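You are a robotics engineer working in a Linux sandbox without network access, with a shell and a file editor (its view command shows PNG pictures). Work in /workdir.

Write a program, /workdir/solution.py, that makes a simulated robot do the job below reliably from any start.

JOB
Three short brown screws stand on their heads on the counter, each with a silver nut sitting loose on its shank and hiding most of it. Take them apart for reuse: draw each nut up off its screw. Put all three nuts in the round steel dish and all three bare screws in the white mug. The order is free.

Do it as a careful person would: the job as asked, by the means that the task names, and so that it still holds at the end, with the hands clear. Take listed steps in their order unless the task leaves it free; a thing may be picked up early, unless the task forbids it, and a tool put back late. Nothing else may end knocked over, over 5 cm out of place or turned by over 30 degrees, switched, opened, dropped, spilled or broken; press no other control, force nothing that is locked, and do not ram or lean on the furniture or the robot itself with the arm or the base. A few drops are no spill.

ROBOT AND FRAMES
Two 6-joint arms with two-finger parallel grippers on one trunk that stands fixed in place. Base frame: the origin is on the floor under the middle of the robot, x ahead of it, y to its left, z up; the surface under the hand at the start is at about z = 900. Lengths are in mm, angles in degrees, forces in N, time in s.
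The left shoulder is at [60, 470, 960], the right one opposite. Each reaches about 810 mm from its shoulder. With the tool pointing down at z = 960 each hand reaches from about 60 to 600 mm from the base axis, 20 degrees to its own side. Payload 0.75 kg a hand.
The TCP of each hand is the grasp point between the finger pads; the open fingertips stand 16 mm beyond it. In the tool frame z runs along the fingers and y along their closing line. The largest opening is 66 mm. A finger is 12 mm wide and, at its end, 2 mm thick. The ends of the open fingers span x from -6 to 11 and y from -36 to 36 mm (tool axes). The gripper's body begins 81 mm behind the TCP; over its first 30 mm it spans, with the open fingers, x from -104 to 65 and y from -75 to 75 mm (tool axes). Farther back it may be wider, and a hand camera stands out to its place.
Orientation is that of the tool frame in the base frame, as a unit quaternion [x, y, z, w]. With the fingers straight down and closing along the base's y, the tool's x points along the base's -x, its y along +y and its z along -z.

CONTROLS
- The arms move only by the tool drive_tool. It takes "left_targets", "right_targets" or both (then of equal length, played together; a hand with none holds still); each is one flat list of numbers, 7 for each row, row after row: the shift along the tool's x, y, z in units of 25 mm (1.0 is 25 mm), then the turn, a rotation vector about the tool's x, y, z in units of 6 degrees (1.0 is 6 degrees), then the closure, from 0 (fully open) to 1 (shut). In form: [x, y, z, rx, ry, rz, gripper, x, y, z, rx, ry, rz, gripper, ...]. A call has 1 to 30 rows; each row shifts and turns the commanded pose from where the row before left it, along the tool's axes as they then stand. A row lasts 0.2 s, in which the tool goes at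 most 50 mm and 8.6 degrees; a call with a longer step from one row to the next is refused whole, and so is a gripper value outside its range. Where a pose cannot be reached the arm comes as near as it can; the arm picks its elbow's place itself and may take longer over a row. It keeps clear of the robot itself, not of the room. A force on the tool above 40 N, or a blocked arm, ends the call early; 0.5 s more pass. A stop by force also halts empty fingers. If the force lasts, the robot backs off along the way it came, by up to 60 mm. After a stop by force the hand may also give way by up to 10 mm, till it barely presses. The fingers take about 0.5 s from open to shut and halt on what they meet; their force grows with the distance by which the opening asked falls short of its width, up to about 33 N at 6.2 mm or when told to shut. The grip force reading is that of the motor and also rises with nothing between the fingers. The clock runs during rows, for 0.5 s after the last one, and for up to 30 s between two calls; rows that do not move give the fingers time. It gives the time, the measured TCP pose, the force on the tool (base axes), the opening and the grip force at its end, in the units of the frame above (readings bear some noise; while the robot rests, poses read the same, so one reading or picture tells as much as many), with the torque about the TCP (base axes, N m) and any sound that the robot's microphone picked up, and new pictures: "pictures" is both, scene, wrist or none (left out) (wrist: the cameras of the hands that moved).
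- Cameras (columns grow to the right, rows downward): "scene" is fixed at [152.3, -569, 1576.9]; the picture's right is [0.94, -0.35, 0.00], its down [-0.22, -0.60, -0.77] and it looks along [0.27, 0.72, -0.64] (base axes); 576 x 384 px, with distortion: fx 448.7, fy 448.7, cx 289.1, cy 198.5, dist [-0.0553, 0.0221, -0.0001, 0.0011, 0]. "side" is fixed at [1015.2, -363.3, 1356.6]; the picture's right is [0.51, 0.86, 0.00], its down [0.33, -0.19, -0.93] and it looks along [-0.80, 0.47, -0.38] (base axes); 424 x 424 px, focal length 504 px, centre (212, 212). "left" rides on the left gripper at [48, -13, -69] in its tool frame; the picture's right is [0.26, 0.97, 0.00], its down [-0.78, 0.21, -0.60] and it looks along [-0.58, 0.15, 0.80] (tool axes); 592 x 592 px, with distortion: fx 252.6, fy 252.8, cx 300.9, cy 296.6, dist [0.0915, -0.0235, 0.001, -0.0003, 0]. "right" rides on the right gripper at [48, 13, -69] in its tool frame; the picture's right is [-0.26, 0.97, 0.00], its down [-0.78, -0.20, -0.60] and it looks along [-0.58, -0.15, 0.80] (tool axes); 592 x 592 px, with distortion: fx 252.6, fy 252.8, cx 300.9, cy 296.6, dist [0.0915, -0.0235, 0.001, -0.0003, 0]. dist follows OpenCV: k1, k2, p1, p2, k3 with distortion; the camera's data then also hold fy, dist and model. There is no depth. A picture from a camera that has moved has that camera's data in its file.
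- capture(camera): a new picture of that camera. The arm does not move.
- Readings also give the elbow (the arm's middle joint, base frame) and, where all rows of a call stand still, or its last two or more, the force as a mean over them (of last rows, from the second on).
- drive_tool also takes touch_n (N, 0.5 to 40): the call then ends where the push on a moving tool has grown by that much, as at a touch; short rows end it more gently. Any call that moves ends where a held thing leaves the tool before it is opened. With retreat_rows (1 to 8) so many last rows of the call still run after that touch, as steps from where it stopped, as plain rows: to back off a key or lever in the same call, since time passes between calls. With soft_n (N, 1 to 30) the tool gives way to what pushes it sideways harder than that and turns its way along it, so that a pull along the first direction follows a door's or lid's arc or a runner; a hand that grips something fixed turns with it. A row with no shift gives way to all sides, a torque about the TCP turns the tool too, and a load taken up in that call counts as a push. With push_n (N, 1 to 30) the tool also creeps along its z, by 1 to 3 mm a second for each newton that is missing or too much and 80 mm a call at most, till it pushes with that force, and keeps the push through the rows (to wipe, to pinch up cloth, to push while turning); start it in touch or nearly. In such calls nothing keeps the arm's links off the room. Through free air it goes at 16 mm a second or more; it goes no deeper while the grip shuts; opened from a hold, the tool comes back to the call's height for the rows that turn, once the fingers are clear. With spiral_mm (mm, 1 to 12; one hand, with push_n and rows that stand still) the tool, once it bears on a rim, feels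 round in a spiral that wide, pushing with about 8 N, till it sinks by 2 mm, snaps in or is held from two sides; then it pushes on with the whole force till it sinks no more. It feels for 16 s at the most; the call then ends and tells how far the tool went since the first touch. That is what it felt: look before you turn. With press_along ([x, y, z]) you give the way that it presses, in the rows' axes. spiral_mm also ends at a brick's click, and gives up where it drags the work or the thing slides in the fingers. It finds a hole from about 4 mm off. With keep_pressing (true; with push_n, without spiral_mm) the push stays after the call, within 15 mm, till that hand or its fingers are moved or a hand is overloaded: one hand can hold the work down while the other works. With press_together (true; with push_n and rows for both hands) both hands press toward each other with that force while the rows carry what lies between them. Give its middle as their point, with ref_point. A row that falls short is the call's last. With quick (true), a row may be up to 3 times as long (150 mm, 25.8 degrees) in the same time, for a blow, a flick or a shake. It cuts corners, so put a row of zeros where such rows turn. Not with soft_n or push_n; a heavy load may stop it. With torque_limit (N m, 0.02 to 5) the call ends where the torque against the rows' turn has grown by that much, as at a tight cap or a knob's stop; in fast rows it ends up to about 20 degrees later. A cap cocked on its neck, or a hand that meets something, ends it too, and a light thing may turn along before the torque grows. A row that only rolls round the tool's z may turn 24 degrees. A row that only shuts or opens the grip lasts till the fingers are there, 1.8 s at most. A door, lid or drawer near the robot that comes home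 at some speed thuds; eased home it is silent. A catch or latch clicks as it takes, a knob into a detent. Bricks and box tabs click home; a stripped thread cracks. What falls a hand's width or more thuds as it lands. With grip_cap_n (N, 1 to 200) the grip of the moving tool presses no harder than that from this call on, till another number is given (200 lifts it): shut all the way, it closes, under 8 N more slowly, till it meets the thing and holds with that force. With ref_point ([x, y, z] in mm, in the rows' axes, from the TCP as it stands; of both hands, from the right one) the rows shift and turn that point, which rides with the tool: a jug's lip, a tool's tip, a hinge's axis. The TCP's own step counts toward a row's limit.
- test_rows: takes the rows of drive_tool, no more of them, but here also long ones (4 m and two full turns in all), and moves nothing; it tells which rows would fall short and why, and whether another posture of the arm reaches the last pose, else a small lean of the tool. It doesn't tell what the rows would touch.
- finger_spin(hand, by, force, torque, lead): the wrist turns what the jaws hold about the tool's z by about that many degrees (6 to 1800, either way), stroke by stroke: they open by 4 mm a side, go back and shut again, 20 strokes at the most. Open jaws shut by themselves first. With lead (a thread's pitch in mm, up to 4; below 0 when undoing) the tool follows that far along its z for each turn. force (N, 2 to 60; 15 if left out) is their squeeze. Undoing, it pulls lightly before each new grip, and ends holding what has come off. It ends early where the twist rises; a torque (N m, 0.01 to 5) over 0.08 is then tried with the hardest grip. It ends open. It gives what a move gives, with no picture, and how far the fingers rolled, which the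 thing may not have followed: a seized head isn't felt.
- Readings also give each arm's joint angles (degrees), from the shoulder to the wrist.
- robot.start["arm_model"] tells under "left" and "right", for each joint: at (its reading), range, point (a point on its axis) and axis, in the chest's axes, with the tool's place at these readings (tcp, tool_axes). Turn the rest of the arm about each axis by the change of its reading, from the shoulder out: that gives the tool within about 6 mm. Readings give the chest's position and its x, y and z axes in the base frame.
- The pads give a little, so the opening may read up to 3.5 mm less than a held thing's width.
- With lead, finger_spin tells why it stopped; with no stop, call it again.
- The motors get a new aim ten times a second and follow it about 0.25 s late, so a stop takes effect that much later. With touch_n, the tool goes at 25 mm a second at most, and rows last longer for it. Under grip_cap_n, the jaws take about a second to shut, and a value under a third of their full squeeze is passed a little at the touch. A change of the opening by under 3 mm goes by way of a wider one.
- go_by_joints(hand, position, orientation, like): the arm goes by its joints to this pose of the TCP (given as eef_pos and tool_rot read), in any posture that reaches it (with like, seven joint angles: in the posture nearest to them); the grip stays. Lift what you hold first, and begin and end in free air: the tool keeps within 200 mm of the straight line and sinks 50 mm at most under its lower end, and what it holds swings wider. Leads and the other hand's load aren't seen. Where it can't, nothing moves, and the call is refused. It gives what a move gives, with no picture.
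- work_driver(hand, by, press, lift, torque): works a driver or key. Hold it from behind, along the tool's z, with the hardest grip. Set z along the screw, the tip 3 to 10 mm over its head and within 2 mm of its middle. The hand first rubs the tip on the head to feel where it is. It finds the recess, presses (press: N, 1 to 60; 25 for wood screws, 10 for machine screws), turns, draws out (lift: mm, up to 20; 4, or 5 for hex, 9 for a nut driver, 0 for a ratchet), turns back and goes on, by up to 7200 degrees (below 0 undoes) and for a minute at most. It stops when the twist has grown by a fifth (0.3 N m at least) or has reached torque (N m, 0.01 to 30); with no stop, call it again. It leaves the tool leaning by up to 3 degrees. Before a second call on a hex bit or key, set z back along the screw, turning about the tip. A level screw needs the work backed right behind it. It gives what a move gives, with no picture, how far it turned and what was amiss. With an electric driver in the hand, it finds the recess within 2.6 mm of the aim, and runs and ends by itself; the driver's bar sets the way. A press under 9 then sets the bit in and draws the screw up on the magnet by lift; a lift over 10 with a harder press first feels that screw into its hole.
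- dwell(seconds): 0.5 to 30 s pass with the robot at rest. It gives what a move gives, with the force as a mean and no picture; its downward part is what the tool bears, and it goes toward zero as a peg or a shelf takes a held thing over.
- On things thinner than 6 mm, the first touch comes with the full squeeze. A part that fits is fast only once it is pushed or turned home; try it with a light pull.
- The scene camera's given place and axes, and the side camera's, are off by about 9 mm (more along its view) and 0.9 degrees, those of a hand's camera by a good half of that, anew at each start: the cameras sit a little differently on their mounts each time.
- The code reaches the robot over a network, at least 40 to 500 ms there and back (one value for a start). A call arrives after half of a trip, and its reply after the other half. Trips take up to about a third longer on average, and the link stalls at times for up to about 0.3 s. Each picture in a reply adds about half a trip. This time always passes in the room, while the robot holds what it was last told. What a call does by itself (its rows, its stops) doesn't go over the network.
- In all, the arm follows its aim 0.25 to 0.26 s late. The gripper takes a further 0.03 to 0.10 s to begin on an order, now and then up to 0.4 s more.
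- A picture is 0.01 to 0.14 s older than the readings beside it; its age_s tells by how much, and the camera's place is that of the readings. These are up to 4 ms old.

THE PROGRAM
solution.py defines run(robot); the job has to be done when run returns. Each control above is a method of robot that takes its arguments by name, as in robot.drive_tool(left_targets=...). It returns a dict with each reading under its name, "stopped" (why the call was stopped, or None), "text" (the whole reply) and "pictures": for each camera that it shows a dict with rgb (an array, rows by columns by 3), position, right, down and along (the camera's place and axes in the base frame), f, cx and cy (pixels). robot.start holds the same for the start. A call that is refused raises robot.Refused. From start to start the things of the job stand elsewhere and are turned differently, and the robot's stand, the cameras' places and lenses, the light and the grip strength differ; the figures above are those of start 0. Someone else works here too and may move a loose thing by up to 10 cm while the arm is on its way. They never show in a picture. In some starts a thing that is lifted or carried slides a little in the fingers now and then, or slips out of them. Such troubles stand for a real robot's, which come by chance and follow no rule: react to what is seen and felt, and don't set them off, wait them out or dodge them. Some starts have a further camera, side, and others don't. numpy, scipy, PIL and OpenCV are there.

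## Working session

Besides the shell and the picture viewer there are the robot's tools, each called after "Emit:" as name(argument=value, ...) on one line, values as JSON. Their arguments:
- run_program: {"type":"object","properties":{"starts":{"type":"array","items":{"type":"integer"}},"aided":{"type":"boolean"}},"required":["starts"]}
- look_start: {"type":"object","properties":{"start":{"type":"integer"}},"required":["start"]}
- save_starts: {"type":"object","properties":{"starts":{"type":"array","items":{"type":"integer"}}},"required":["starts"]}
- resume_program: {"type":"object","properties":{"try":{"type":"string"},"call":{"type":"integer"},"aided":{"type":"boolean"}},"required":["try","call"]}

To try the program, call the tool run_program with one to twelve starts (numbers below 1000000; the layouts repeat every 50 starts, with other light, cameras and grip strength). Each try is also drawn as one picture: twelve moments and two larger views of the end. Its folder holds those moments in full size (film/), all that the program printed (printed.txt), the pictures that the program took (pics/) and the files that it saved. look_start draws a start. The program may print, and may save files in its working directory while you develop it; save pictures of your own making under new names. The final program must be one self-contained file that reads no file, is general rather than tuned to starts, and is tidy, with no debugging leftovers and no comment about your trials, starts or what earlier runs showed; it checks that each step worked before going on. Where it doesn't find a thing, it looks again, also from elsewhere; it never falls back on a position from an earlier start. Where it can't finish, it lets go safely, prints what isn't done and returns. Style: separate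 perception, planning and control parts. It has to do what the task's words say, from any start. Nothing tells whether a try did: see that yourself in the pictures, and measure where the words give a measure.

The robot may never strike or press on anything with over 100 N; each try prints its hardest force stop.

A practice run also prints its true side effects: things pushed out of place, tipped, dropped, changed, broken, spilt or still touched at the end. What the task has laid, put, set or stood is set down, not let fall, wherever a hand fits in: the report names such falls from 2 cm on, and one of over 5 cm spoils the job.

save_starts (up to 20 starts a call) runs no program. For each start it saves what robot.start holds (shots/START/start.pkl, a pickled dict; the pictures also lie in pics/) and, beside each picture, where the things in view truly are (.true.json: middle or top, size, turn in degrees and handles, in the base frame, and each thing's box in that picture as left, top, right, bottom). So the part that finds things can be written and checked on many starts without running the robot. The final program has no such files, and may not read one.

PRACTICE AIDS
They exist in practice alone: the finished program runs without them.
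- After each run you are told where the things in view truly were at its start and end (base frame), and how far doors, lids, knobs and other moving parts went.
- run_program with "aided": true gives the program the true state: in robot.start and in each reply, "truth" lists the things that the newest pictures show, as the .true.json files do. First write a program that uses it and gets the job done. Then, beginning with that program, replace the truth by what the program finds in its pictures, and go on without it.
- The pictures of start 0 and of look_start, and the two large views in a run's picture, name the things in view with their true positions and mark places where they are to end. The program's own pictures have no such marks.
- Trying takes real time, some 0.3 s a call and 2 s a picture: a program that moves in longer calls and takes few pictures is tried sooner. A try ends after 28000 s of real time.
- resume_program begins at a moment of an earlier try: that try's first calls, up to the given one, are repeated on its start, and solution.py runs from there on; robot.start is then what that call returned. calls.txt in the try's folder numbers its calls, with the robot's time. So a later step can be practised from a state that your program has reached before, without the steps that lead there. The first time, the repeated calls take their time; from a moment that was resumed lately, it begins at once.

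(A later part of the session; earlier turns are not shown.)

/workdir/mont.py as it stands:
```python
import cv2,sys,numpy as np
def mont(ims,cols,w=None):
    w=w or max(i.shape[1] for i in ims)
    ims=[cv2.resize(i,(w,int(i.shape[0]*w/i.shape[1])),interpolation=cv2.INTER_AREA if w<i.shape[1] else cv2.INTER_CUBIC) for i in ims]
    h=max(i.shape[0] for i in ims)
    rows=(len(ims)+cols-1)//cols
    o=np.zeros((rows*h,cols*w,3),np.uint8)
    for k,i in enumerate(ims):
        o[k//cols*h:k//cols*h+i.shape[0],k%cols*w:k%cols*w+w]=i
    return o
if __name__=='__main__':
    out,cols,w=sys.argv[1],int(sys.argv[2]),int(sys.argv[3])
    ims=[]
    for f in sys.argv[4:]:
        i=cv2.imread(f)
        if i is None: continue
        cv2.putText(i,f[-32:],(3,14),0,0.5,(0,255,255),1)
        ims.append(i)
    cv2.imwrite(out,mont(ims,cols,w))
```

```bash
cd /workdir && cat src/35_atlas.py
```

```text
@dataclass(eq=False)
class Track:
    """The sightings of one thing while it stays where it is."""
    place: np.ndarray
    ground: float = COUNTER  # the height of what it stands on
    rows: list = field(default_factory=list)


class Atlas:
    """Fuses sightings into the places of things and, with them, into the errors of the joint readings."""

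    OFFSET_SPREAD = np.array([0.6, 0.8, 0.8, 2.0, 2.0, 2.0])
    HEIGHT_SPREAD = 2.0

    def __init__(self, arms):
        self.arms = arms
        self.tracks = []
        self.offsets = np.zeros(12)

    def open_track(self, sighting, ground=COUNTER):
        self.tracks.append(Track(sighting.place, ground, [self.equations(sighting)]))
        self.solve()
        return self.tracks[-1]

    def add(self, sighting, track):
        """Adds a sighting to a track and returns it, or a new one if the thing has moved."""
        track.rows.append(self.equations(sighting))
        self.solve()
        if norm(track.rows[-1] @ np.r_[track.place, self.offsets, -1]) < 7:
            return track
        track.rows.pop()
        return self.open_track(sighting, track.ground)

    def equations(self, sighting):
        """Three weighted linear equations in the thing's place and the twelve joint offsets."""
        view, shape = sighting.view, SHAPES[sighting.kind]
        seen = sighting.place + shape.height * UP
        distance, ray = norm(seen - view.origin), unit(seen - view.origin)
        sideways = 0.15 + 1.2 * (distance / 200) ** 2 + shape.width / 150
        deep = 0.3 + sideways + 0.4 * distance ** 2 / view.focal[0] / shape.width
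        _, _, axes, points = view.arm.chain.frames(view.joints + view.offsets)
        drift = np.radians(np.cross(axes, seen - points)).T
        rows = np.zeros((3, 16))
        rows[:, :3] = np.eye(3)
        first = 3 + 6 * self.arms.index(view.arm)
        rows[:, first:first + 6] = -drift
        rows[:, 15] = sighting.place - drift @ view.offsets
        return (np.eye(3) / sideways + np.outer(ray, ray) * (1 / deep - 1 / sideways)) @ rows

    def solve(self):
        """Robust least squares, with each track's place eliminated from the equations for the offsets."""
        systems = [np.vstack([*track.rows, np.r_[UP, np.zeros(12), track.ground] / self.HEIGHT_SPREAD])
                   for track in self.tracks]
        weights = [np.ones(len(system)) for system in systems]
        prior = np.diag(np.tile(self.OFFSET_SPREAD, 2) ** -2)
        for _ in range(8):
            normals = [system.T @ (system * weight[:, None]) for system, weight in zip(systems, weights)]
            gains = [np.linalg.solve(normal[:3, :3], normal[:3, 3:]) for normal in normals]
            shared = sum(normal[3:, 3:] - normal[3:, :3] @ gain for normal, gain in zip(normals, gains))
            self.offsets = np.linalg.solve(shared[:12, :12] + prior, shared[:12, 12])
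            for i, (track, gain) in enumerate(zip(self.tracks, gains)):
                track.place = gain @ np.r_[-self.offsets, 1]
                weights[i] = 1 / (1 + (systems[i] @ np.r_[track.place, self.offsets, -1] / 2.5) ** 2)
        for arm, own in zip(self.arms, self.offsets.reshape(2, 6)):
            arm.offsets = own


@dataclass(eq=False)
class Part:
    """A nut, a screw or a stack of both that is still to be put away."""
    kind: str
    place: np.ndarray
    yaw: float = None
    relayed: bool = False
    lost: bool = False
    setbacks: int = 0
    track: Track = None


class Scene:
    """What is known of the counter and the things on it."""

    def __init__(self, arms):
        self.atlas = Atlas(arms)
        self.vessels = {}
        self.handle = np.zeros(len(HANDLE_DIRECTIONS))  # the evidence for each direction of the mug's handle
        self.edge = 200.0
        self.parts = []
        self.stored = {kind: [] for kind in VESSELS}  # what is in each vessel, as places from its middle
        self.dismissed = []
        self.losses = 0
        self.first_views = []

    @property
    def done(self):
        return all(len(contents) == SETS for contents in self.stored.values())

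    @property
    def handle_directions(self):
        """The directions in which the mug's handle may stand out."""
        return HANDLE_DIRECTIONS[self.handle > 0.75 * self.handle.max() - 0.05]

    def dismiss(self, part):
        self.parts.remove(part)
        self.dismissed.append(part.place)

    def missing(self, piece, besides=None):
        """How many nuts or screws are neither stored nor accounted for on the counter."""
        known = sum(part.kind == "stack" or HOLDS[part.kind].takes == piece
                    for part in self.parts if part is not besides)
        return SETS - len(self.stored[VESSEL_FOR[piece]]) - known

    def vessel_at(self, place):
        return next((kind for kind, track in self.vessels.items()
                     if apart(track.place, place) < SHAPES[kind].width / 2 - 4), None)

    def note_vessels(self, view):
        """Updates the vessels' places from a picture and returns those that it shows."""
        sightings = find_vessels(view, self.vessels)
        if "mug" in sightings:
            evidence, shown = handle_evidence(view, sightings["mug"].place)
            self.handle = self.handle * (1 - shown / 4) + evidence
        for kind, sighting in sightings.items():
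            known = self.vessels.get(kind)
            self.vessels[kind] = self.atlas.add(sighting, known) if known else self.atlas.open_track(sighting)
        view.arm.place_view(view)
        return set(sightings)

    def bodies(self):
        bodies = [vessel_body(kind, track.place) for kind, track in self.vessels.items()]
        if self.handle.max() > 0.1:
            bodies.append(handle_body(self.vessels["mug"].place, HANDLE_DIRECTIONS[self.handle.argmax()]))
        return bodies

    def blobs(self, view, besides=None):
        """The places and contrasts of blobs on the counter that no other known thing accounts for."""
        def accounted_for(place):
            within = min(25, apart(place, besides.place)) if besides else 25
            return any(apart(place, part.place) < within for part in self.parts if part is not besides)

        return [(place, contrast) for place, contrast in find_blobs(view, self.bodies())
                if place[0] > self.edge and not accounted_for(place)]

    def note_survey(self, views):
        """Takes the counter's edge from a round of pictures, and its likeliest blobs for the missing parts."""
        self.first_views = self.first_views or views
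        for view in views:
            view.arm.place_view(view)
        edges = [edge for edge in map(find_counter_edge, views) if edge]
        self.edge = np.median(edges) if edges else self.edge
        blobs = [(place, contrast * credence(view, place)) for view in views for place, contrast in self.blobs(view)]
        while blobs and max(map(self.missing, VESSEL_FOR)) > 0:
            places, weights = map(np.array, zip(*blobs))
            near = (apart(places[:, None], places) < 30) * weights
            doubts = sum(apart(places, place) < 25 for place in self.dismissed)
            best = near[(near.sum(1) * 0.1 ** doubts).argmax()]
            wanted = [piece for piece in VESSEL_FOR if self.missing(piece) > 0]
            kind = "stack" if len(wanted) > 1 else wanted[0]
            self.parts.append(Part(kind, best @ places / best.sum(), lost=self.losses > 0))
            blobs = [blob for blob, weight in zip(blobs, best) if not weight]

    def was_there(self, sighting):
        """Whether the first pictures already show something of a sighted part's colour at its place."""
        views = [view for view in self.first_views if view.shows(view.project(sighting.place))]
        if not views:
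            return False
        view = min(views, key=lambda view: norm(view.origin - sighting.place))
        view.arm.place_view(view)
        earlier = replace(sighting, view=view)
        return has_its_colour(earlier) and norm(tone_contrast(earlier)) > 0.6 * norm(tone_contrast(sighting))

    def identify(self, view, part, near, span):
        """The sighting of a part near a place; None if nothing there can be it."""
        free = {piece for piece in VESSEL_FOR if self.missing(piece, part) > 0}
        kinds = [kind for kind, hold in HOLDS.items() if (len(free) > 1 if kind == "stack" else hold.takes in free)]
        if not self.vessel_at(near):
            view = reduce(View.without, self.bodies(), view)
        sighting = best_fit(view, kinds, near, span, part.kind)
        if not sighting or self.vessel_at(sighting.place) in ("mug", VESSEL_FOR[HOLDS[sighting.kind].takes]):
            return None
        fallen = sighting.kind != "stack" and (part.lost or sighting.kind not in VESSEL_FOR)
        return None if fallen and not self.vessel_at(sighting.place) and self.was_there(sighting) else sighting

    def find_part(self, view, part, aim):
        """The sighting of a part in a view, tried at the blobs nearest to its last place and where the view aims."""
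        places = sorted((place for place, _ in self.blobs(view, part)), key=lambda place: apart(place, part.place))
        guesses = [(place, 10) for place in places[:3] if apart(place, part.place) < 200] + [(aim, 14)]
        return next(filter(None, (self.identify(view, part, *guess) for guess in guesses)), None)

    def note_part(self, part, sighting):
        part.track = self.atlas.open_track(sighting, COUNTER + DISH_FLOOR * (self.vessel_at(sighting.place) == "dish"))
        part.kind, part.place, part.yaw = sighting.kind, part.track.place, sighting.yaw

    def note_loss(self, load, place):
        """Notes a part that has left the fingers: as stored if that was inside its vessel, else as to be sought."""
        if self.vessel_at(place) == load.vessel and place[2] < COUNTER + SHAPES[load.vessel].height:
            self.stored[load.vessel].append((place - self.vessels[load.vessel].place) * [1, 1, 0])
        else:
            self.parts.append(Part(HOLDS[load.kind].takes, above(place, 0), lost=True))
            self.losses += 1

    def note_contents(self, view, vessel):
        """Takes stock of a vessel: a missing part has landed where it belongs, or is to be fetched out of the dish."""
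        place = self.vessels[vessel].place
        contents = find_contents(view, vessel, place)
        for piece in VESSEL_FOR:
            found = [sighting for sighting in contents if HOLDS[sighting.kind].takes == piece]
            if VESSEL_FOR[piece] == vessel and 0 <= len(found) - len(self.stored[vessel]) <= self.missing(piece):
                self.stored[vessel] = [(sighting.place - place) * [1, 1, 0] for sighting in found]
            if VESSEL_FOR[piece] != vessel == "dish":
                self.parts += [Part(stray.kind, stray.place, stray.yaw) for stray in found[:self.missing(piece)]]

    def note_strays(self, view):
        """Reopens the job for a part that is counted as stored but lies on the counter near the camera."""
        rest = reduce(View.without, self.bodies(), view)
        for place, _ in self.blobs(view):
            near = norm(place - view.origin) < 330 and norm(place[:2]) < WORKING_RANGE
            stray = near and best_fit(rest, SINGLE_KINDS, place, 10)
            contents = stray and stray.score > SURE_FIT and self.stored[VESSEL_FOR[HOLDS[stray.kind].takes]]
            if contents and not self.was_there(stray):
                contents.pop()
                self.parts.append(Part(stray.kind, stray.place, stray.yaw, lost=True))
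```

View /workdir/runs/021_start30/film.png

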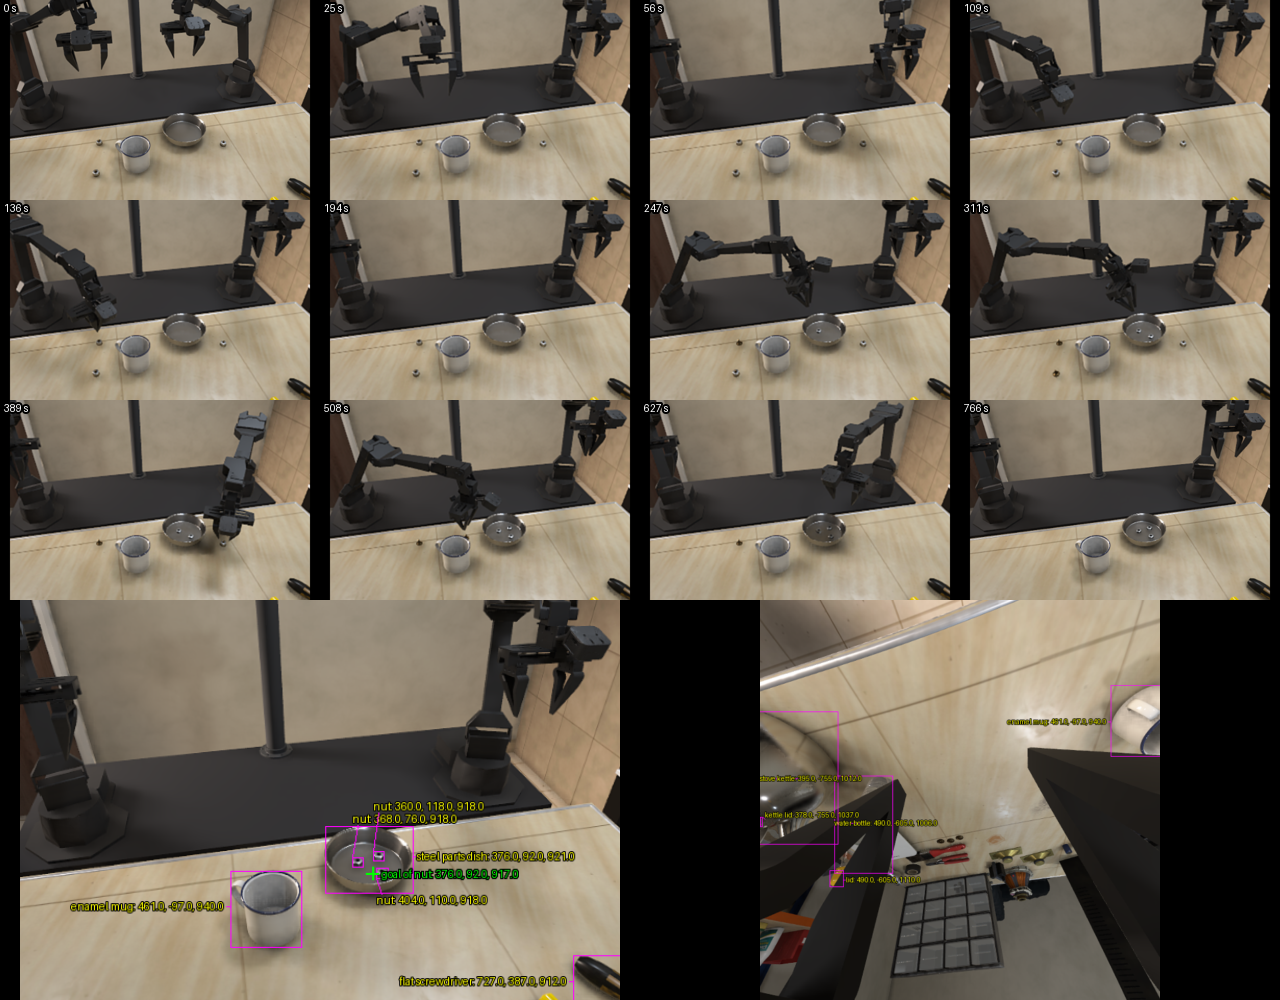

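```bash
cd /workdir && cat src/25_parts.py src/30_find.py
```

```text
def edge_support(view, points, tangents, dark_inside):
    """How well (0 to 1) the picture shows an edge at each point, and whether the point is in view."""
    pixels = view.project(points)
    along = unit(view.project(points + 0.2 * tangents) - pixels)
    slope = sample(view.image.slopes, pixels)
    across = slope[..., 1::2] * along[..., :1] - slope[..., 0::2] * along[..., 1:]
    lengthwise = slope[..., 0::2] * along[..., :1] + slope[..., 1::2] * along[..., 1:]
    strength = np.where(dark_inside & (across[..., 0] < 0), 0, norm(across, axis=-1))
    strength = np.maximum(strength - 0.7 * norm(lengthwise, axis=-1), 0)
    return strength / (strength + 0.06), view.shows(pixels)


def ring_edge(radius, height, count):
    return circle(radius, height, count), np.cross(UP, circle(1, 0, count))


def nut_edges(eye, base):
    """The edges of a nut's top and hole and of the flats that face the eye, in its own frame."""
    faces = heading(np.repeat(np.arange(6) * 60.0, 5))
    along = np.cross(UP, faces)
    reach = np.tile(np.linspace(-3.9, 3.9, 5), 6)[:, None]
    hexagon, chamfer = NUT_WIDTH / 2 * faces + reach * along + base * UP, 0.03 * reach ** 2 * UP
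    facing = faces @ eye > 0.15
    edges = [(hexagon + NUT_HEIGHT * UP - chamfer, along, False), ((hexagon + chamfer)[facing], along[facing], False)]
    if eye[2] > 0.35:
        hole, round_hole = ring_edge(HOLE_RADIUS, base + NUT_HEIGHT, 18)
        shown = (unit(hole[:, :2]) @ unit(eye[:2]) > -0.3) | (base == 0)
        edges.append((hole[shown], round_hole[shown], True))
    if eye[2] < 0.7:
        corners = NUT_WIDTH / np.sqrt(3) * heading(np.arange(30, 360, 60.0))
        heights = (base + np.linspace(2, NUT_HEIGHT - 2, 4))[:, None]
        for corner in corners[np.argsort(corners @ np.cross(UP, eye))[[0, -1]]]:
            edges.append((corner + heights * UP, UP + 0 * heights, False))
    return edges


def screw_edges(eye):
    """The silhouette of a bare screw, in its own frame: what its head, brim and shank don't hide of each other."""
    side = unit(np.cross(UP, eye))
    slant, upward = norm(eye[:2]), np.cross(eye, side)

    def covered(points, radius, low, high):
        across, along = abs(points @ side), points @ upward - slant * (low + high) / 2
        bulge = abs(eye[2]) * np.sqrt(np.maximum(radius ** 2 - across ** 2, 0))
        return (across < radius + 1) & (abs(along) < slant * (high - low) / 2 + bulge + 1)

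    edges = []
    for piece in SCREW_PIECES:
        radius, low, high = piece
        ring, round_ring = ring_edge(radius, 0, round(3 * radius) * (radius > SHANK_WIDTH))
        ring[:, 2] = np.where(ring @ eye * eye[2] < 0, high, low)
        heights = np.arange(low + 2, high - 1, 2.0)[:, None]
        points = np.vstack([ring, heights * UP + radius * side, heights * UP - radius * side])
        tangents = np.vstack([round_ring * np.sign(eye[2]), UP + 0 * heights, 0 * heights - UP])
        shown = ~np.any([covered(points, *other) for other in SCREW_PIECES if other != piece], axis=0)
        edges.append((points[shown], tangents[shown], True))
    return edges


def stack_edges(eye):
    rim, round_rim = ring_edge(HEAD_RADIUS, BRIM_HEIGHT, 30)
    shown = norm((rim + eye / eye[2] * np.array([6, 10, 14])[:, None, None])[..., :2], axis=-1).min(0) > 9.8
    return nut_edges(eye, HEAD_HEIGHT) + [(rim[shown], round_rim[shown], True)]


def mug_edges():
    inner, round_inner = ring_edge(MUG_BAND, SHAPES["mug"].height, 48)
    return [(*ring_edge(MUG_RADIUS, SHAPES["mug"].height, 48), True), (inner, -round_inner, True)]


def dish_edges(eye):
    floor, round_floor = ring_edge(DISH_BORE, DISH_FLOOR, 32)
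    shown = norm((floor + eye / eye[2] * (DISH_HEIGHT - DISH_FLOOR))[:, :2], axis=1) < DISH_RADIUS
    return [(*ring_edge(DISH_RADIUS, SHAPES["dish"].height, 64), False), (floor[shown], round_floor[shown], False)]


def model_edges(kind, yaw, eye):
    """A thing's visible edges, from the middle of its foot: points, tangents, and whether it's dark inside."""
    axes, origin = turn([0, 0, yaw]), np.zeros(3)
    if kind == "lying screw":
        axes = axes @ turn([0, 90 + LYING_SLANT, 0])
        origin = HEAD_RADIUS * np.cos(np.radians(LYING_SLANT)) * UP - BRIM_HEIGHT * axes[:, 2]
        edges = screw_edges(eye @ axes)
    elif kind == "nut on edge":
        axes = axes @ turn([0, np.copysign(90, eye @ axes[:, 0]), 0])
        origin = NUT_WIDTH / 2 * UP - NUT_HEIGHT / 2 * axes[:, 2]
        edges = nut_edges(eye @ axes, 0.0)
    elif kind == "nut":
        edges = nut_edges(eye @ axes, 0.0)
    elif kind == "mug":
        edges = mug_edges()
    else:
        edges = {"stack": stack_edges, "screw": screw_edges, "dish": dish_edges}[kind](eye @ axes)
    return (origin + np.vstack([edge[0] for edge in edges]) @ axes.T, np.vstack([edge[1] for edge in edges]) @ axes.T,
            np.concatenate([np.full(len(edge[0]), edge[2]) for edge in edges]))


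@dataclass
class Sighting:
    kind: str
    place: np.ndarray  # the middle of the thing's foot
    yaw: float
    score: float  # how well the edges that are in view fit
    share: float  # of the edges that is in view
    view: View

    @property
    def good(self):
        return self.score > GOOD_FIT and self.share > (0.3 if self.kind in VESSELS else 0.6)


def fit_model(view, kind, near, span, ground=None):
    """Fits a thing's edges within `span` of a place.

    Its distance from the camera follows from its size, and from the height of its ground if that is given.
    """
    shape = SHAPES[kind]
    distance, ray = norm(view.origin - near - shape.height * UP), unit(view.origin - near - shape.height * UP)
    pixel = distance / view.focal[0]
    nearer = 1.1 * pixel / shape.width * distance  # blur widens an outline by about a pixel
    place, yaw, step = near + nearer * ray, 0.0, max(0.7, 0.8 * pixel)
    sideways, fine = np.arange(-span, span + step, step), np.arange(-2, 3.0)
    for turn_step, depth_step in ((None, 2.5 * (kind in VESSELS)), (None, 2), (None, 2), (3, 1.5), (2, 0.8), (1, 0.4)):
        eye, ray = unit(view.origin - place), unit(view.origin - place - shape.height * UP)
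        shifts = lattice(sideways, sideways, np.unique(fine * depth_step)).reshape(-1, 3)
        places = place + shifts @ [[1, 0, 0], [0, 1, 0], ray]
        yaws = yaw + (turn_step * fine[1:4] if turn_step and shape.period else np.arange(0, shape.period or 1, 10.0))
        fits = [edge_support(view, places[:, None] + points, tangents, dark)
                for points, tangents, dark in (model_edges(kind, each, eye) for each in yaws)]
        merits = np.array([np.where(shown, support, 0.2).mean(1) for support, shown in fits])
        if ground is not None:
            merits -= 0.008 * np.maximum(abs(places[:, 2] - nearer * ray[2] - ground) - 2, 0)
        i, j = np.unravel_index(merits.argmax(), merits.shape)
        place, yaw, step = places[j], yaws[i], 0.6 * step
        sideways = fine * step
    support, shown = (values[j] for values in fits[i])
    return Sighting(kind, place - nearer * ray, yaw, support[shown].sum() / max(shown.sum(), 1), shown.mean(), view)


def tone_contrast(sighting):
    """How much brighter and how much bluer than its surroundings a sighted part is."""
    view = sighting.view
    edges = model_edges(sighting.kind, sighting.yaw, unit(view.origin - sighting.place))[0]
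    outline = view.project(sighting.place + edges)
    middle = outline.mean(0)
    inside, around = middle + 0.75 * (outline - middle), view.project(sighting.place + circle(22, 0, 36))
    return np.median(sample(view.image.tones, inside), axis=0) - np.median(sample(view.image.tones, around), axis=0)


def has_its_colour(sighting):
    brighter, bluer = tone_contrast(sighting)
    return bluer > -0.08 if HOLDS[sighting.kind].takes == "nut" else brighter < -0.25 and bluer < -0.12


def best_fit(view, kinds, near, span, expected=None):
    """The kind of part that fits best near a place, as a sighting; None if none fits well."""
    fits = [fit_model(view, kind, near, span, near[2]) for kind in kinds]
    return max((fit for fit in fits if fit.good and has_its_colour(fit)),
               key=lambda fit: fit.score + 0.1 * (fit.kind == expected), default=None)


def kernel_polar(radius):
    reach = np.arange(-np.ceil(radius / CELL), np.ceil(radius / CELL) + 1) * CELL
    x, y = np.meshgrid(reach, reach, indexing="ij")
    return np.hypot(x, y), np.arctan2(y, x)


def correlate(image, kernel):
    return cv2.filter2D(image.astype(np.float32), -1, kernel.astype(np.float32), borderType=cv2.BORDER_CONSTANT)


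def rim_in_view(view, kind, place):
    """The share of a vessel's rim that is in view; none if the camera looks at it too obliquely."""
    shape = SHAPES[kind]
    steep = apart(place, view.origin) < 1.5 * (view.origin[2] - place[2] - shape.height)
    return steep * view.shows(view.project(place + circle(shape.width / 2, shape.height, 36))).mean()


def vessel_body(kind, place):
    radius = SHAPES[kind].width / 2 + 3.5
    return place + np.vstack([circle(radius, 0, 24), circle(radius, SHAPES[kind].height, 24)])


def handle_edges(margin=0.0):
    """Points and tangents along both edges of the mug's handle, a loop that stands out along x."""
    arc = heading(np.arange(-120, 111, 10.0))[:, [0, 2, 1]]
    loop, across = [54, 0, 52] + arc * [16 + margin, 0, 18 + margin], [0, HANDLE_WIDTH / 2 + margin, 0]
    return np.vstack([loop + across, loop - across]), np.tile(np.cross(arc, [0, 1, 0]), (2, 1))


def handle_body(mug, direction):
    return mug + handle_edges(margin=3.0)[0] @ turn(direction * UP).T


def likely_feet(view, kind):
    """Places at which the mug or the dish may stand, from circles of about its size in a picture."""
    shape = SHAPES[kind]
    grid, tones, shown = view.from_above(shape.height)
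    along_x, along_y = np.gradient(blur(tones, 0.6), axis=(0, 1))
    doubled = ((along_x + 1j * along_y) ** 2).sum(2)  # twice the angle, so that an edge's sign doesn't count
    edges = shown * doubled / (abs(doubled) + 0.04 ** 2)
    circles = []
    for scale in np.arange(0.86, 1.15, 3.0 / shape.width):
        radii, angles = kernel_polar(scale * shape.width / 2 + 3)
        ring = np.maximum(1 - abs(radii - scale * (shape.width / 2 - 1)) / 3, 0)
        ring /= ring.sum()
        match = correlate(edges.real, ring * np.cos(2 * angles)) + correlate(edges.imag, ring * np.sin(2 * angles))
        middle = grid.reshape(-1, 3)[match.argmax()]
        circles.append((match.max(), middle, view.origin + (middle - view.origin) / scale - shape.height * UP))
    circles.sort(key=lambda found: -found[0])
    return [foot for i, (_, middle, foot) in enumerate(circles)
            if sum(apart(middle, other[1]) < 5 for other in circles[:i]) < 2][:5]


def band_contrast(view, place):
    """How much darker and how much bluer than the enamel inside it the band on the mug's rim is."""
    band, enamel = (sample(view.image.tones, view.project(place + circle(radius, SHAPES["mug"].height, 72)))
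                    for radius in ((MUG_RADIUS + MUG_BAND) / 2, MUG_BAND - 4))
    shown = view.shows(view.project(place + circle(MUG_BAND, SHAPES["mug"].height, 72)))
    return np.median((band - enamel)[shown], axis=0) * [-1, 1]


def find_vessels(view, known):
    """Sightings of the mug and of the dish, where enough of their rims is in view."""
    found = {}
    for kind in VESSELS:
        fits = [fit_model(view, kind, foot, 3) for foot in likely_feet(view, kind)]
        fits += [fit_model(view, kind, known[kind].place, 8)] if kind in known else []
        fits = [fit for fit in fits if fit.good and rim_in_view(view, kind, fit.place) > 0.5
                and abs(fit.place[2] - COUNTER) < 8 + 0.06 * norm(fit.place - view.origin)
                and (kind == "dish" or all(band_contrast(view, fit.place) > (0.15, -0.01)))]
        if fits:
            found[kind] = max(fits, key=lambda fit: fit.score)
        if kind in found or kind in known and rim_in_view(view, kind, known[kind].place) < 0.7:
            view = view.without(vessel_body(kind, {**known, **found}[kind].place))
    return found


def confirm_vessel(view, kind, place):
    """A vessel's exact place near its known one; None if it has gone.

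    A look from too low can't tell, and leaves the place as it is known.
    """
    if unit(view.origin - place - SHAPES[kind].height * UP)[2] < 0.35:
        return place
    sighting = fit_model(view, kind, place, 6)
    return sighting.place if sighting.good else None


def handle_evidence(view, mug):
    """For each direction round the mug, how much speaks for the handle there and how much of it would be in view."""
    turns = turn(HANDLE_DIRECTIONS[:, None] * UP).transpose(0, 2, 1)
    points, tangents = handle_edges()
    support, shown = edge_support(view.without(vessel_body("mug", mug)), mug + points @ turns, tangents @ turns, False)
    return ((support - 0.15) * shown).mean(1), shown.mean(1)


def edge_richness(view, places):
    """How full of sharp edges the picture is where a part would be that stood at each place."""
    pixels = view.project(places[..., None, :] + np.vstack([circle(radius, 6, 16) for radius in (3, 6, 9)]))
    return (np.minimum(norm(sample(view.image.slopes, pixels), axis=-1), 0.15) * view.shows(pixels)).mean(-1)


def find_blobs(view, bodies):
    """Places where something of the size of a nut or screw stands out from a plain ground, with its contrast."""
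    rest = reduce(View.without, bodies, view)
    grid, tones, shown = rest.from_above(6.0)
    ground = np.dstack([cv2.medianBlur(np.clip(40 * tones[..., i] + zero, 0, 255).astype(np.uint8), 21) / 40 - zero / 40
                        for i, zero in enumerate((0, 128))])
    odd = np.minimum(norm((tones - ground) * [1, 1.5], axis=2), 0.7)
    radii, angles = kernel_polar(30)

    def mean(image, mask, least):
        count = correlate(shown, mask)
        return np.where(count > least * mask.sum(), correlate(image * shown, mask) / np.maximum(count, 1), np.nan)

    sectors = [(radii > 21) & (radii < 30) & (abs(wrap(np.degrees(angles) - a)) < 25) for a in range(0, 360, 45)]
    odds, lights, blues = ([mean(image, sector, 0.3) for sector in sectors]
                           for image in (odd, tones[..., 0], tones[..., 1]))
    clutter = np.fmax.reduce([*odds, np.fmax.reduce(lights) - np.fmin.reduce(lights) - SHADOW_DEPTH,
                              np.fmax.reduce(blues) - np.fmin.reduce(blues) - 0.2])
    contrast = np.nan_to_num(mean(odd, radii < 9, 0.7) - clutter)
    contrast[correlate(view.from_above(6.0)[2], radii < 24) < 0.93 * (radii < 24).sum()] = 0
    peaks = (contrast > 0.15) & (contrast == cv2.dilate(contrast, np.ones((15, 15))))
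    blobs = [(place, value * min((edge_richness(rest, place) - 0.04) / 0.05, 1))  # shadows have no sharp edges
             for place, value in zip(grid[peaks] - 6.0 * UP, contrast[peaks])]
    return [blob for blob in blobs if blob[1] > 0]


def credence(view, place):
    """How much a blob counts: more when it is seen from near by, and within the working range."""
    return (300 / norm(place - view.origin)) ** 3 * (1 if norm(place[:2]) < WORKING_RANGE else 0.3)


def find_contents(view, vessel, place):
    """Sightings of the parts on a vessel's floor, sought where the picture is richest in edges."""
    (bore, floor), shape = FLOORS[vessel], SHAPES[vessel]
    spots = place + lattice(np.arange(-bore, bore, 3.0), np.arange(-bore, bore, 3.0), [floor]).reshape(-1, 3)
    at_rim = spots + (view.origin - spots) * (shape.height - floor) / (view.origin[2] - place[2] - floor)
    open_to_view = (apart(spots, place) < bore - 8) & (apart(at_rim, place) < shape.width / 2 - 10)
    richness = edge_richness(view, spots) * open_to_view
    found = []
    for _ in range(2 * SETS):
        spot = spots[richness.argmax()]
        sighting = richness.any() and best_fit(view, SINGLE_KINDS, spot, 8)
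        if sighting and all(apart(sighting.place, other.place) > 14 for other in found):
            found.append(sighting)
            spot = sighting.place
        richness[apart(spots, spot) < 13] = 0
    return found


def find_counter_edge(view):
    """The x at which the wood ends at the counter's metal front edge; None if that isn't in view."""
    grid, tones, shown = view.from_above(0.0)
    blue = cv2.blur(tones[..., 1], (3, 3))
    step = np.clip((blue[:-4] - blue[4:]) / 0.15 - 0.7, 0, 1) * (shown[:-4] & shown[4:])
    x, y = grid[2:-2, :, 0], grid[2:-2, :, 1] - view.origin[1]
    lines = np.arange(ZONE_X[0], 400, CELL)
    lengths = np.max([np.histogram(x + slope * y, lines, weights=step * CELL)[0]
                      for slope in np.linspace(-0.1, 0.1, 21)], axis=0)
    return lines[lengths.argmax()] if lengths.max() > 60 else None
```

```bash
cd /workdir && sed -n 188,246p runs/021_start30/log.txt | cut -c1-170; cat dev.py; cat exp7.py; cat mk.sh
```

```text
> put_away . P(screw [ 352.5 -198.7  900. ] sb0)
  = plan_storing L L(screw 4.4 [ 0.  0. 11.]) . -> Pose([472.2 -98.3 958.2] yaw -54 tilt 40 cost 69 op None) cpu 0.9
  = plan_storing R L(screw 4.4 [ 0.  0. 11.]) . -> Pose([468.6 -79.4 933.9] yaw 44 tilt 10 cost 9 op None) cpu 0.2
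  = plan_storing R L(screw 4.4 [ 0.  0. 11.]) . -> Pose([468.6 -79.4 933.9] yaw 44 tilt 10 cost 9 op None) cpu 0.1
> inspect . right P(screw [ 352.5 -198.7  900. ] sb0)
> look_at . right . . P(screw [ 352.5 -198.7  900. ] sb0)
   move l t 194.5 [ 320.  380. 1145.] err [-1.7  2.  -2.3] F [8.3, -3.3, 4.0] op 65.9  
   move r t 197.9 [ 369.4 -198.3 1020. ] err [ 1.   2.5 -2.8] F [-13.0, -12.7, -8.5] op 65.9  
   view 30 right
      fit 30 stack near [ 354. -200.  900.] -> [ 354.3 -199.5  898. ] score 0.73 share 1.00 yaw 2 [-0.11  0.22]
      fit 30 nut near [ 354. -200.  900.] -> [ 354.9 -199.3  900.8] score 0.78 share 1.00 yaw 0 [-0.15  0.23]
      fit 30 nut on edge near [ 354. -200.  900.] -> [ 353.8 -199.9  901.1] score 0.45 share 1.00 yaw 111 [-0.1   0.25]
      fit 30 screw near [ 354. -200.  900.] -> [ 354.1 -199.5  903.7] score 0.48 share 1.00 yaw 0 [0.1  0.26]
      fit 30 lying screw near [ 354. -200.  900.] -> [ 356.1 -204.7  898. ] score 0.42 share 1.00 yaw 13 [-0.3  -0.01]
  = identify . . P(screw [ 352.5 -198.7  900. ] sb0) . . -> S(nut [ 354.9 -199.3  900.8] 0.78) cpu 1.4
  = open_track . S(nut [ 354.9 -199.3  900.8] 0.78) . -> T([ 355.  -199.2  900.1] n1) cpu 0.0
> pick . right P(nut [ 355.  -199.2  900.1] sb0)
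  = grasp_for . right P(nut [ 355.  -199.2  900.1] sb0) -> Pose([ 355.  -199.2  902.1] yaw 30 tilt 0 cost 2 op 32) cpu 0.0
   move r t 203.3 [ 355.  -199.2 1015. ] err [-0.5 -0.4 -1.3] F [14.1, 12.9, 6.1] op 65.9  
   view 31 right
  = vessels_in_place . right -> True cpu 0.8
   grip r t 206.0 (32,) 32.0 0.1 [ 354.3 -200.7 1013.4]  
   move r t 208.6 [ 355.  -199.2  967.1] err [ 0.3 -0.3  1.6] F [4.8, 1.8, 6.4] op 32.0  
   view 32 right
      fit 32 nut near [ 355.  -199.2  900.1] -> [ 355.3 -199.3  902. ] score 0.72 share 1.00 yaw 1 [-0.16  0.22]
  = add . S(nut [ 355.3 -199.3  902. ] 0.72) T([ 355.5 -199.2  900.6] n2) -> T([ 355.5 -199.2  900.6] n2) cpu 0.0 [ 0.52 -0.01 -0.13 -0.44  0.55 -0.48 -0.1   0.04  0.2   
   move r t 211.7 [ 355.5 -199.2  942.6] err [ 0.3 -0.1 -0.3] F [1.0, -0.7, 5.9] op 32.0  
   view 33 right
      fit 33 nut near [ 355.5 -199.2  900.6] -> [ 354.6 -199.4  904.3] score 0.70 share 1.00 yaw 0 [-0.44  0.2 ]
  = add . S(nut [ 354.6 -199.4  904.3] 0.70) T([ 355.3 -199.2  901.7] n3) -> T([ 355.3 -199.2  901.7] n3) cpu 0.0 [ 0.51  0.   -0.13 -0.45  0.56 -0.48 -0.1   0.06  0.25  
   move r t 214.7 [ 355.3 -199.2  921.7] err [0.1 0.7 0.6] F [3.1, 3.3, 6.0] op 32.0  
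   view 34 right
      fit 34 nut near [ 355.3 -199.2  901.7] -> [ 353.9 -199.2  905.3] score 0.63 share 1.00 yaw 2 [-0.62  0.19]
  = add . S(nut [ 353.9 -199.2  905.3] 0.63) T([ 354.7 -199.   902.9] n4) -> T([ 354.7 -199.   902.9] n4) cpu 0.0 [ 0.5   0.01 -0.11 -0.45  0.59 -0.47 -0.13  0.09  0.25  
> seize . right P(nut [ 354.7 -199.   902.9] sb0) Pose([ 354.7 -199.   904.9] yaw 32 tilt 0 cost 2 op 32)
   move r t 217.7 [ 354.7 -199.   904.9] err [ 0.1 -0.1  0.5] F [2.9, 2.9, 6.9] op 32.0  
   view 35 right
      fit 35 nut near [ 354.7 -199.   902.9] -> [ 354.4 -198.7  904. ] score 0.63 share 1.00 yaw 2 [-0.49  0.15]
   grip r t 219.7 (0,) 15.5 21.9 [ 354.3 -200.1  905. ]  
   move r t 221.6 [ 354.4 -200.1  927. ] err [-0.7 -0.6 -2.2] F [-0.1, -1.3, -10.2] op 15.5  
> deliver . right
  = plan_storing R L(nut 15.5 [-0.9  0.   0.9]) . -> Pose([362.6  75.9 918.2] yaw 61 tilt 20 cost 20 op None) cpu 0.0
  = plan_storing R L(nut 15.5 [-0.9  0.   0.9]) . -> Pose([362.6  75.9 918.2] yaw 61 tilt 20 cost 20 op None) cpu 0.0
   move r t 224.5 [ 354.2 -200.1 1015. ] err [ 0.2 -0.2  0.1] F [-0.3, 0.9, -9.9] op 15.5  
   move r t 228.2 [ 345.6   45.1 1015. ] err [ 1.  -0.7  1.3] F [-13.5, -27.0, -12.0] op 15.5  
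   view 36 right
  = add . S(dish [371.1  93.9 897.4] 0.73) T([371.6  92.1 898.3] n7) -> T([371.6  92.1 898.3] n7) cpu 0.0 [ 0.53 -0.   -0.11 -0.52  0.62 -0.52 -0.18  0.05  0.29  0.93  1.
  = vessels_in_place . right dish -> True cpu 1.1
> store . right Pose([362.6  75.9 918.2] yaw 61 tilt 20 cost 20 op None)
   move r t 233.0 [355.8  63.6 956.8] err [0.5 1.9 0. ] F [0.4, 2.5, 5.2] op 15.5  
   view 37 right
      fit 37 dish near [371.6  92.1 898.3] -> [370.5  93.1 898.3] score 0.68 share 0.55 yaw 0 
   move r t 235.2 [354.7  65.3 956.8] err [ 0.8 -0.9 -8.8] F [17.3, 28.9, 4.4] op 15.5  
   move r t 237.1 [359.5  74.  929.4] err [-1.2  1.6  8.7] F [-11.6, -21.0, -3.5] op 15.5  
   move r t 239.5 [361.5  77.6 918.2] err [ 1.4 -0.2  0.7] F [-9.5, -17.8, -2.0] op 15.5  
   grip r t 240.8 (23,) 22.3 0.1 [362.8  76.9 918. ]  
   move r t 243.5 [354.7  65.3 956.8] err [-0.6 -0.9 -6.2] F [12.8, 22.8, 1.2] op 22.3  
   view 38 right
      fit 38 dish near [370.5  93.1 898.3] -> [370.9  93.4 898.3] score 0.68 share 0.54 yaw 0 
import glob,pickle,sys,cv2,numpy as np
from mont import mont
for f in sorted(glob.glob('/workdir/src/[0-9]*.py')): exec(compile(open(f).read(),f,'exec'))
np.set_printoptions(suppress=True, linewidth=250, precision=2)
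def load(d,only=None):
    start,V,M=pickle.load(open(d+'/log.pkl','rb'));out=[]
    F=sorted((f for f in glob.glob(d+'/pics/*.png') if '/000_' not in f),key=lambda f:int(f.split('/')[-1].split('_')[0]))
    for n,r in enumerate(V):
        if only is not None and not (only(r) if callable(only) else n in only): continue
        p=dict(r['pic']);p['rgb']=(cv2.imread(F[n]) if p['rgb'] is None else cv2.imdecode(p['rgb'],1))[...,::-1];v=View(p)
        for k in r:
            if k!='pic':setattr(v,k,r[k])
        v.n=n;v.run=d
        for f in [*finger_outline(v.opening)]+([r['load']] if r.get('load') is not None else []): v=v.without(v.tip+f@v.rot.T)
        out.append(v)
    return start,out,M
def bgr(v): return np.ascontiguousarray(v.image.rgb[...,::-1]).astype('u1')
def crop(v,P,half=18,size=240,pts=None,text=None):
    u=v.project(np.array(P,float));s=size/(2*half*v.focal[0]/((P-v.origin)@v.axes[:,2]))
    M=np.array([[s,0,size/2-s*u[0]],[0,s,size/2-s*u[1]]]);im=cv2.warpAffine(bgr(v),M,(size,size),flags=cv2.INTER_CUBIC)
    if pts is not None:
        for q in v.project(pts.reshape(-1,3))*s+M[:,2]: cv2.circle(im,(int(q[0]*16),int(q[1]*16)),12,(0,0,255),-1,cv2.LINE_AA,4)
    if text:
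        for i,t in enumerate(text.split('\n')):cv2.putText(im,t,(2,12+13*i),0,.42,(255,0,0),1,cv2.LINE_AA)
    return im
_travel = Job.travel
def run(robot):
    rng = np.random.default_rng(int(abs(robot.start['pictures']['left']['f']) * 1000)); dropped = []
    def travel(self, arm, pose):
        tip, rot = pose.tip, pose.rot
        piece = arm.load and HOLDS[arm.load.kind].takes
        if arm.load and arm.load.kind == piece and dropped.count(piece) < 1 and norm(tip - arm.tip) > 60 and rng.random() < .5:
            dropped.append(piece); arm.rise(); self.park(self.other(arm))
            route = [arm.tip] + plan_route(arm.chain, arm.tip, tip, self.scene, arm.load); k = rng.integers(len(route) - 1)
            for w in route[1:k + 1]: arm.go(w, rot)
            w = route[k] + rng.uniform(.1, 1) * (route[k + 1] - route[k]); arm.go(w, rot)
            log('DROP', piece, w); arm.grip(30); arm.grip(0)
            arm.go(w + 25 * unit(route[k + 1] - route[k]))
        _travel(self, arm, pose)
    Job.travel = travel
    job = Job(robot)
    job.work()
    job.park_both(); job.report()
cat src/[0-9]* $1 src/dev_log.py > solution.py; python3 -m py_compile solution.py
```

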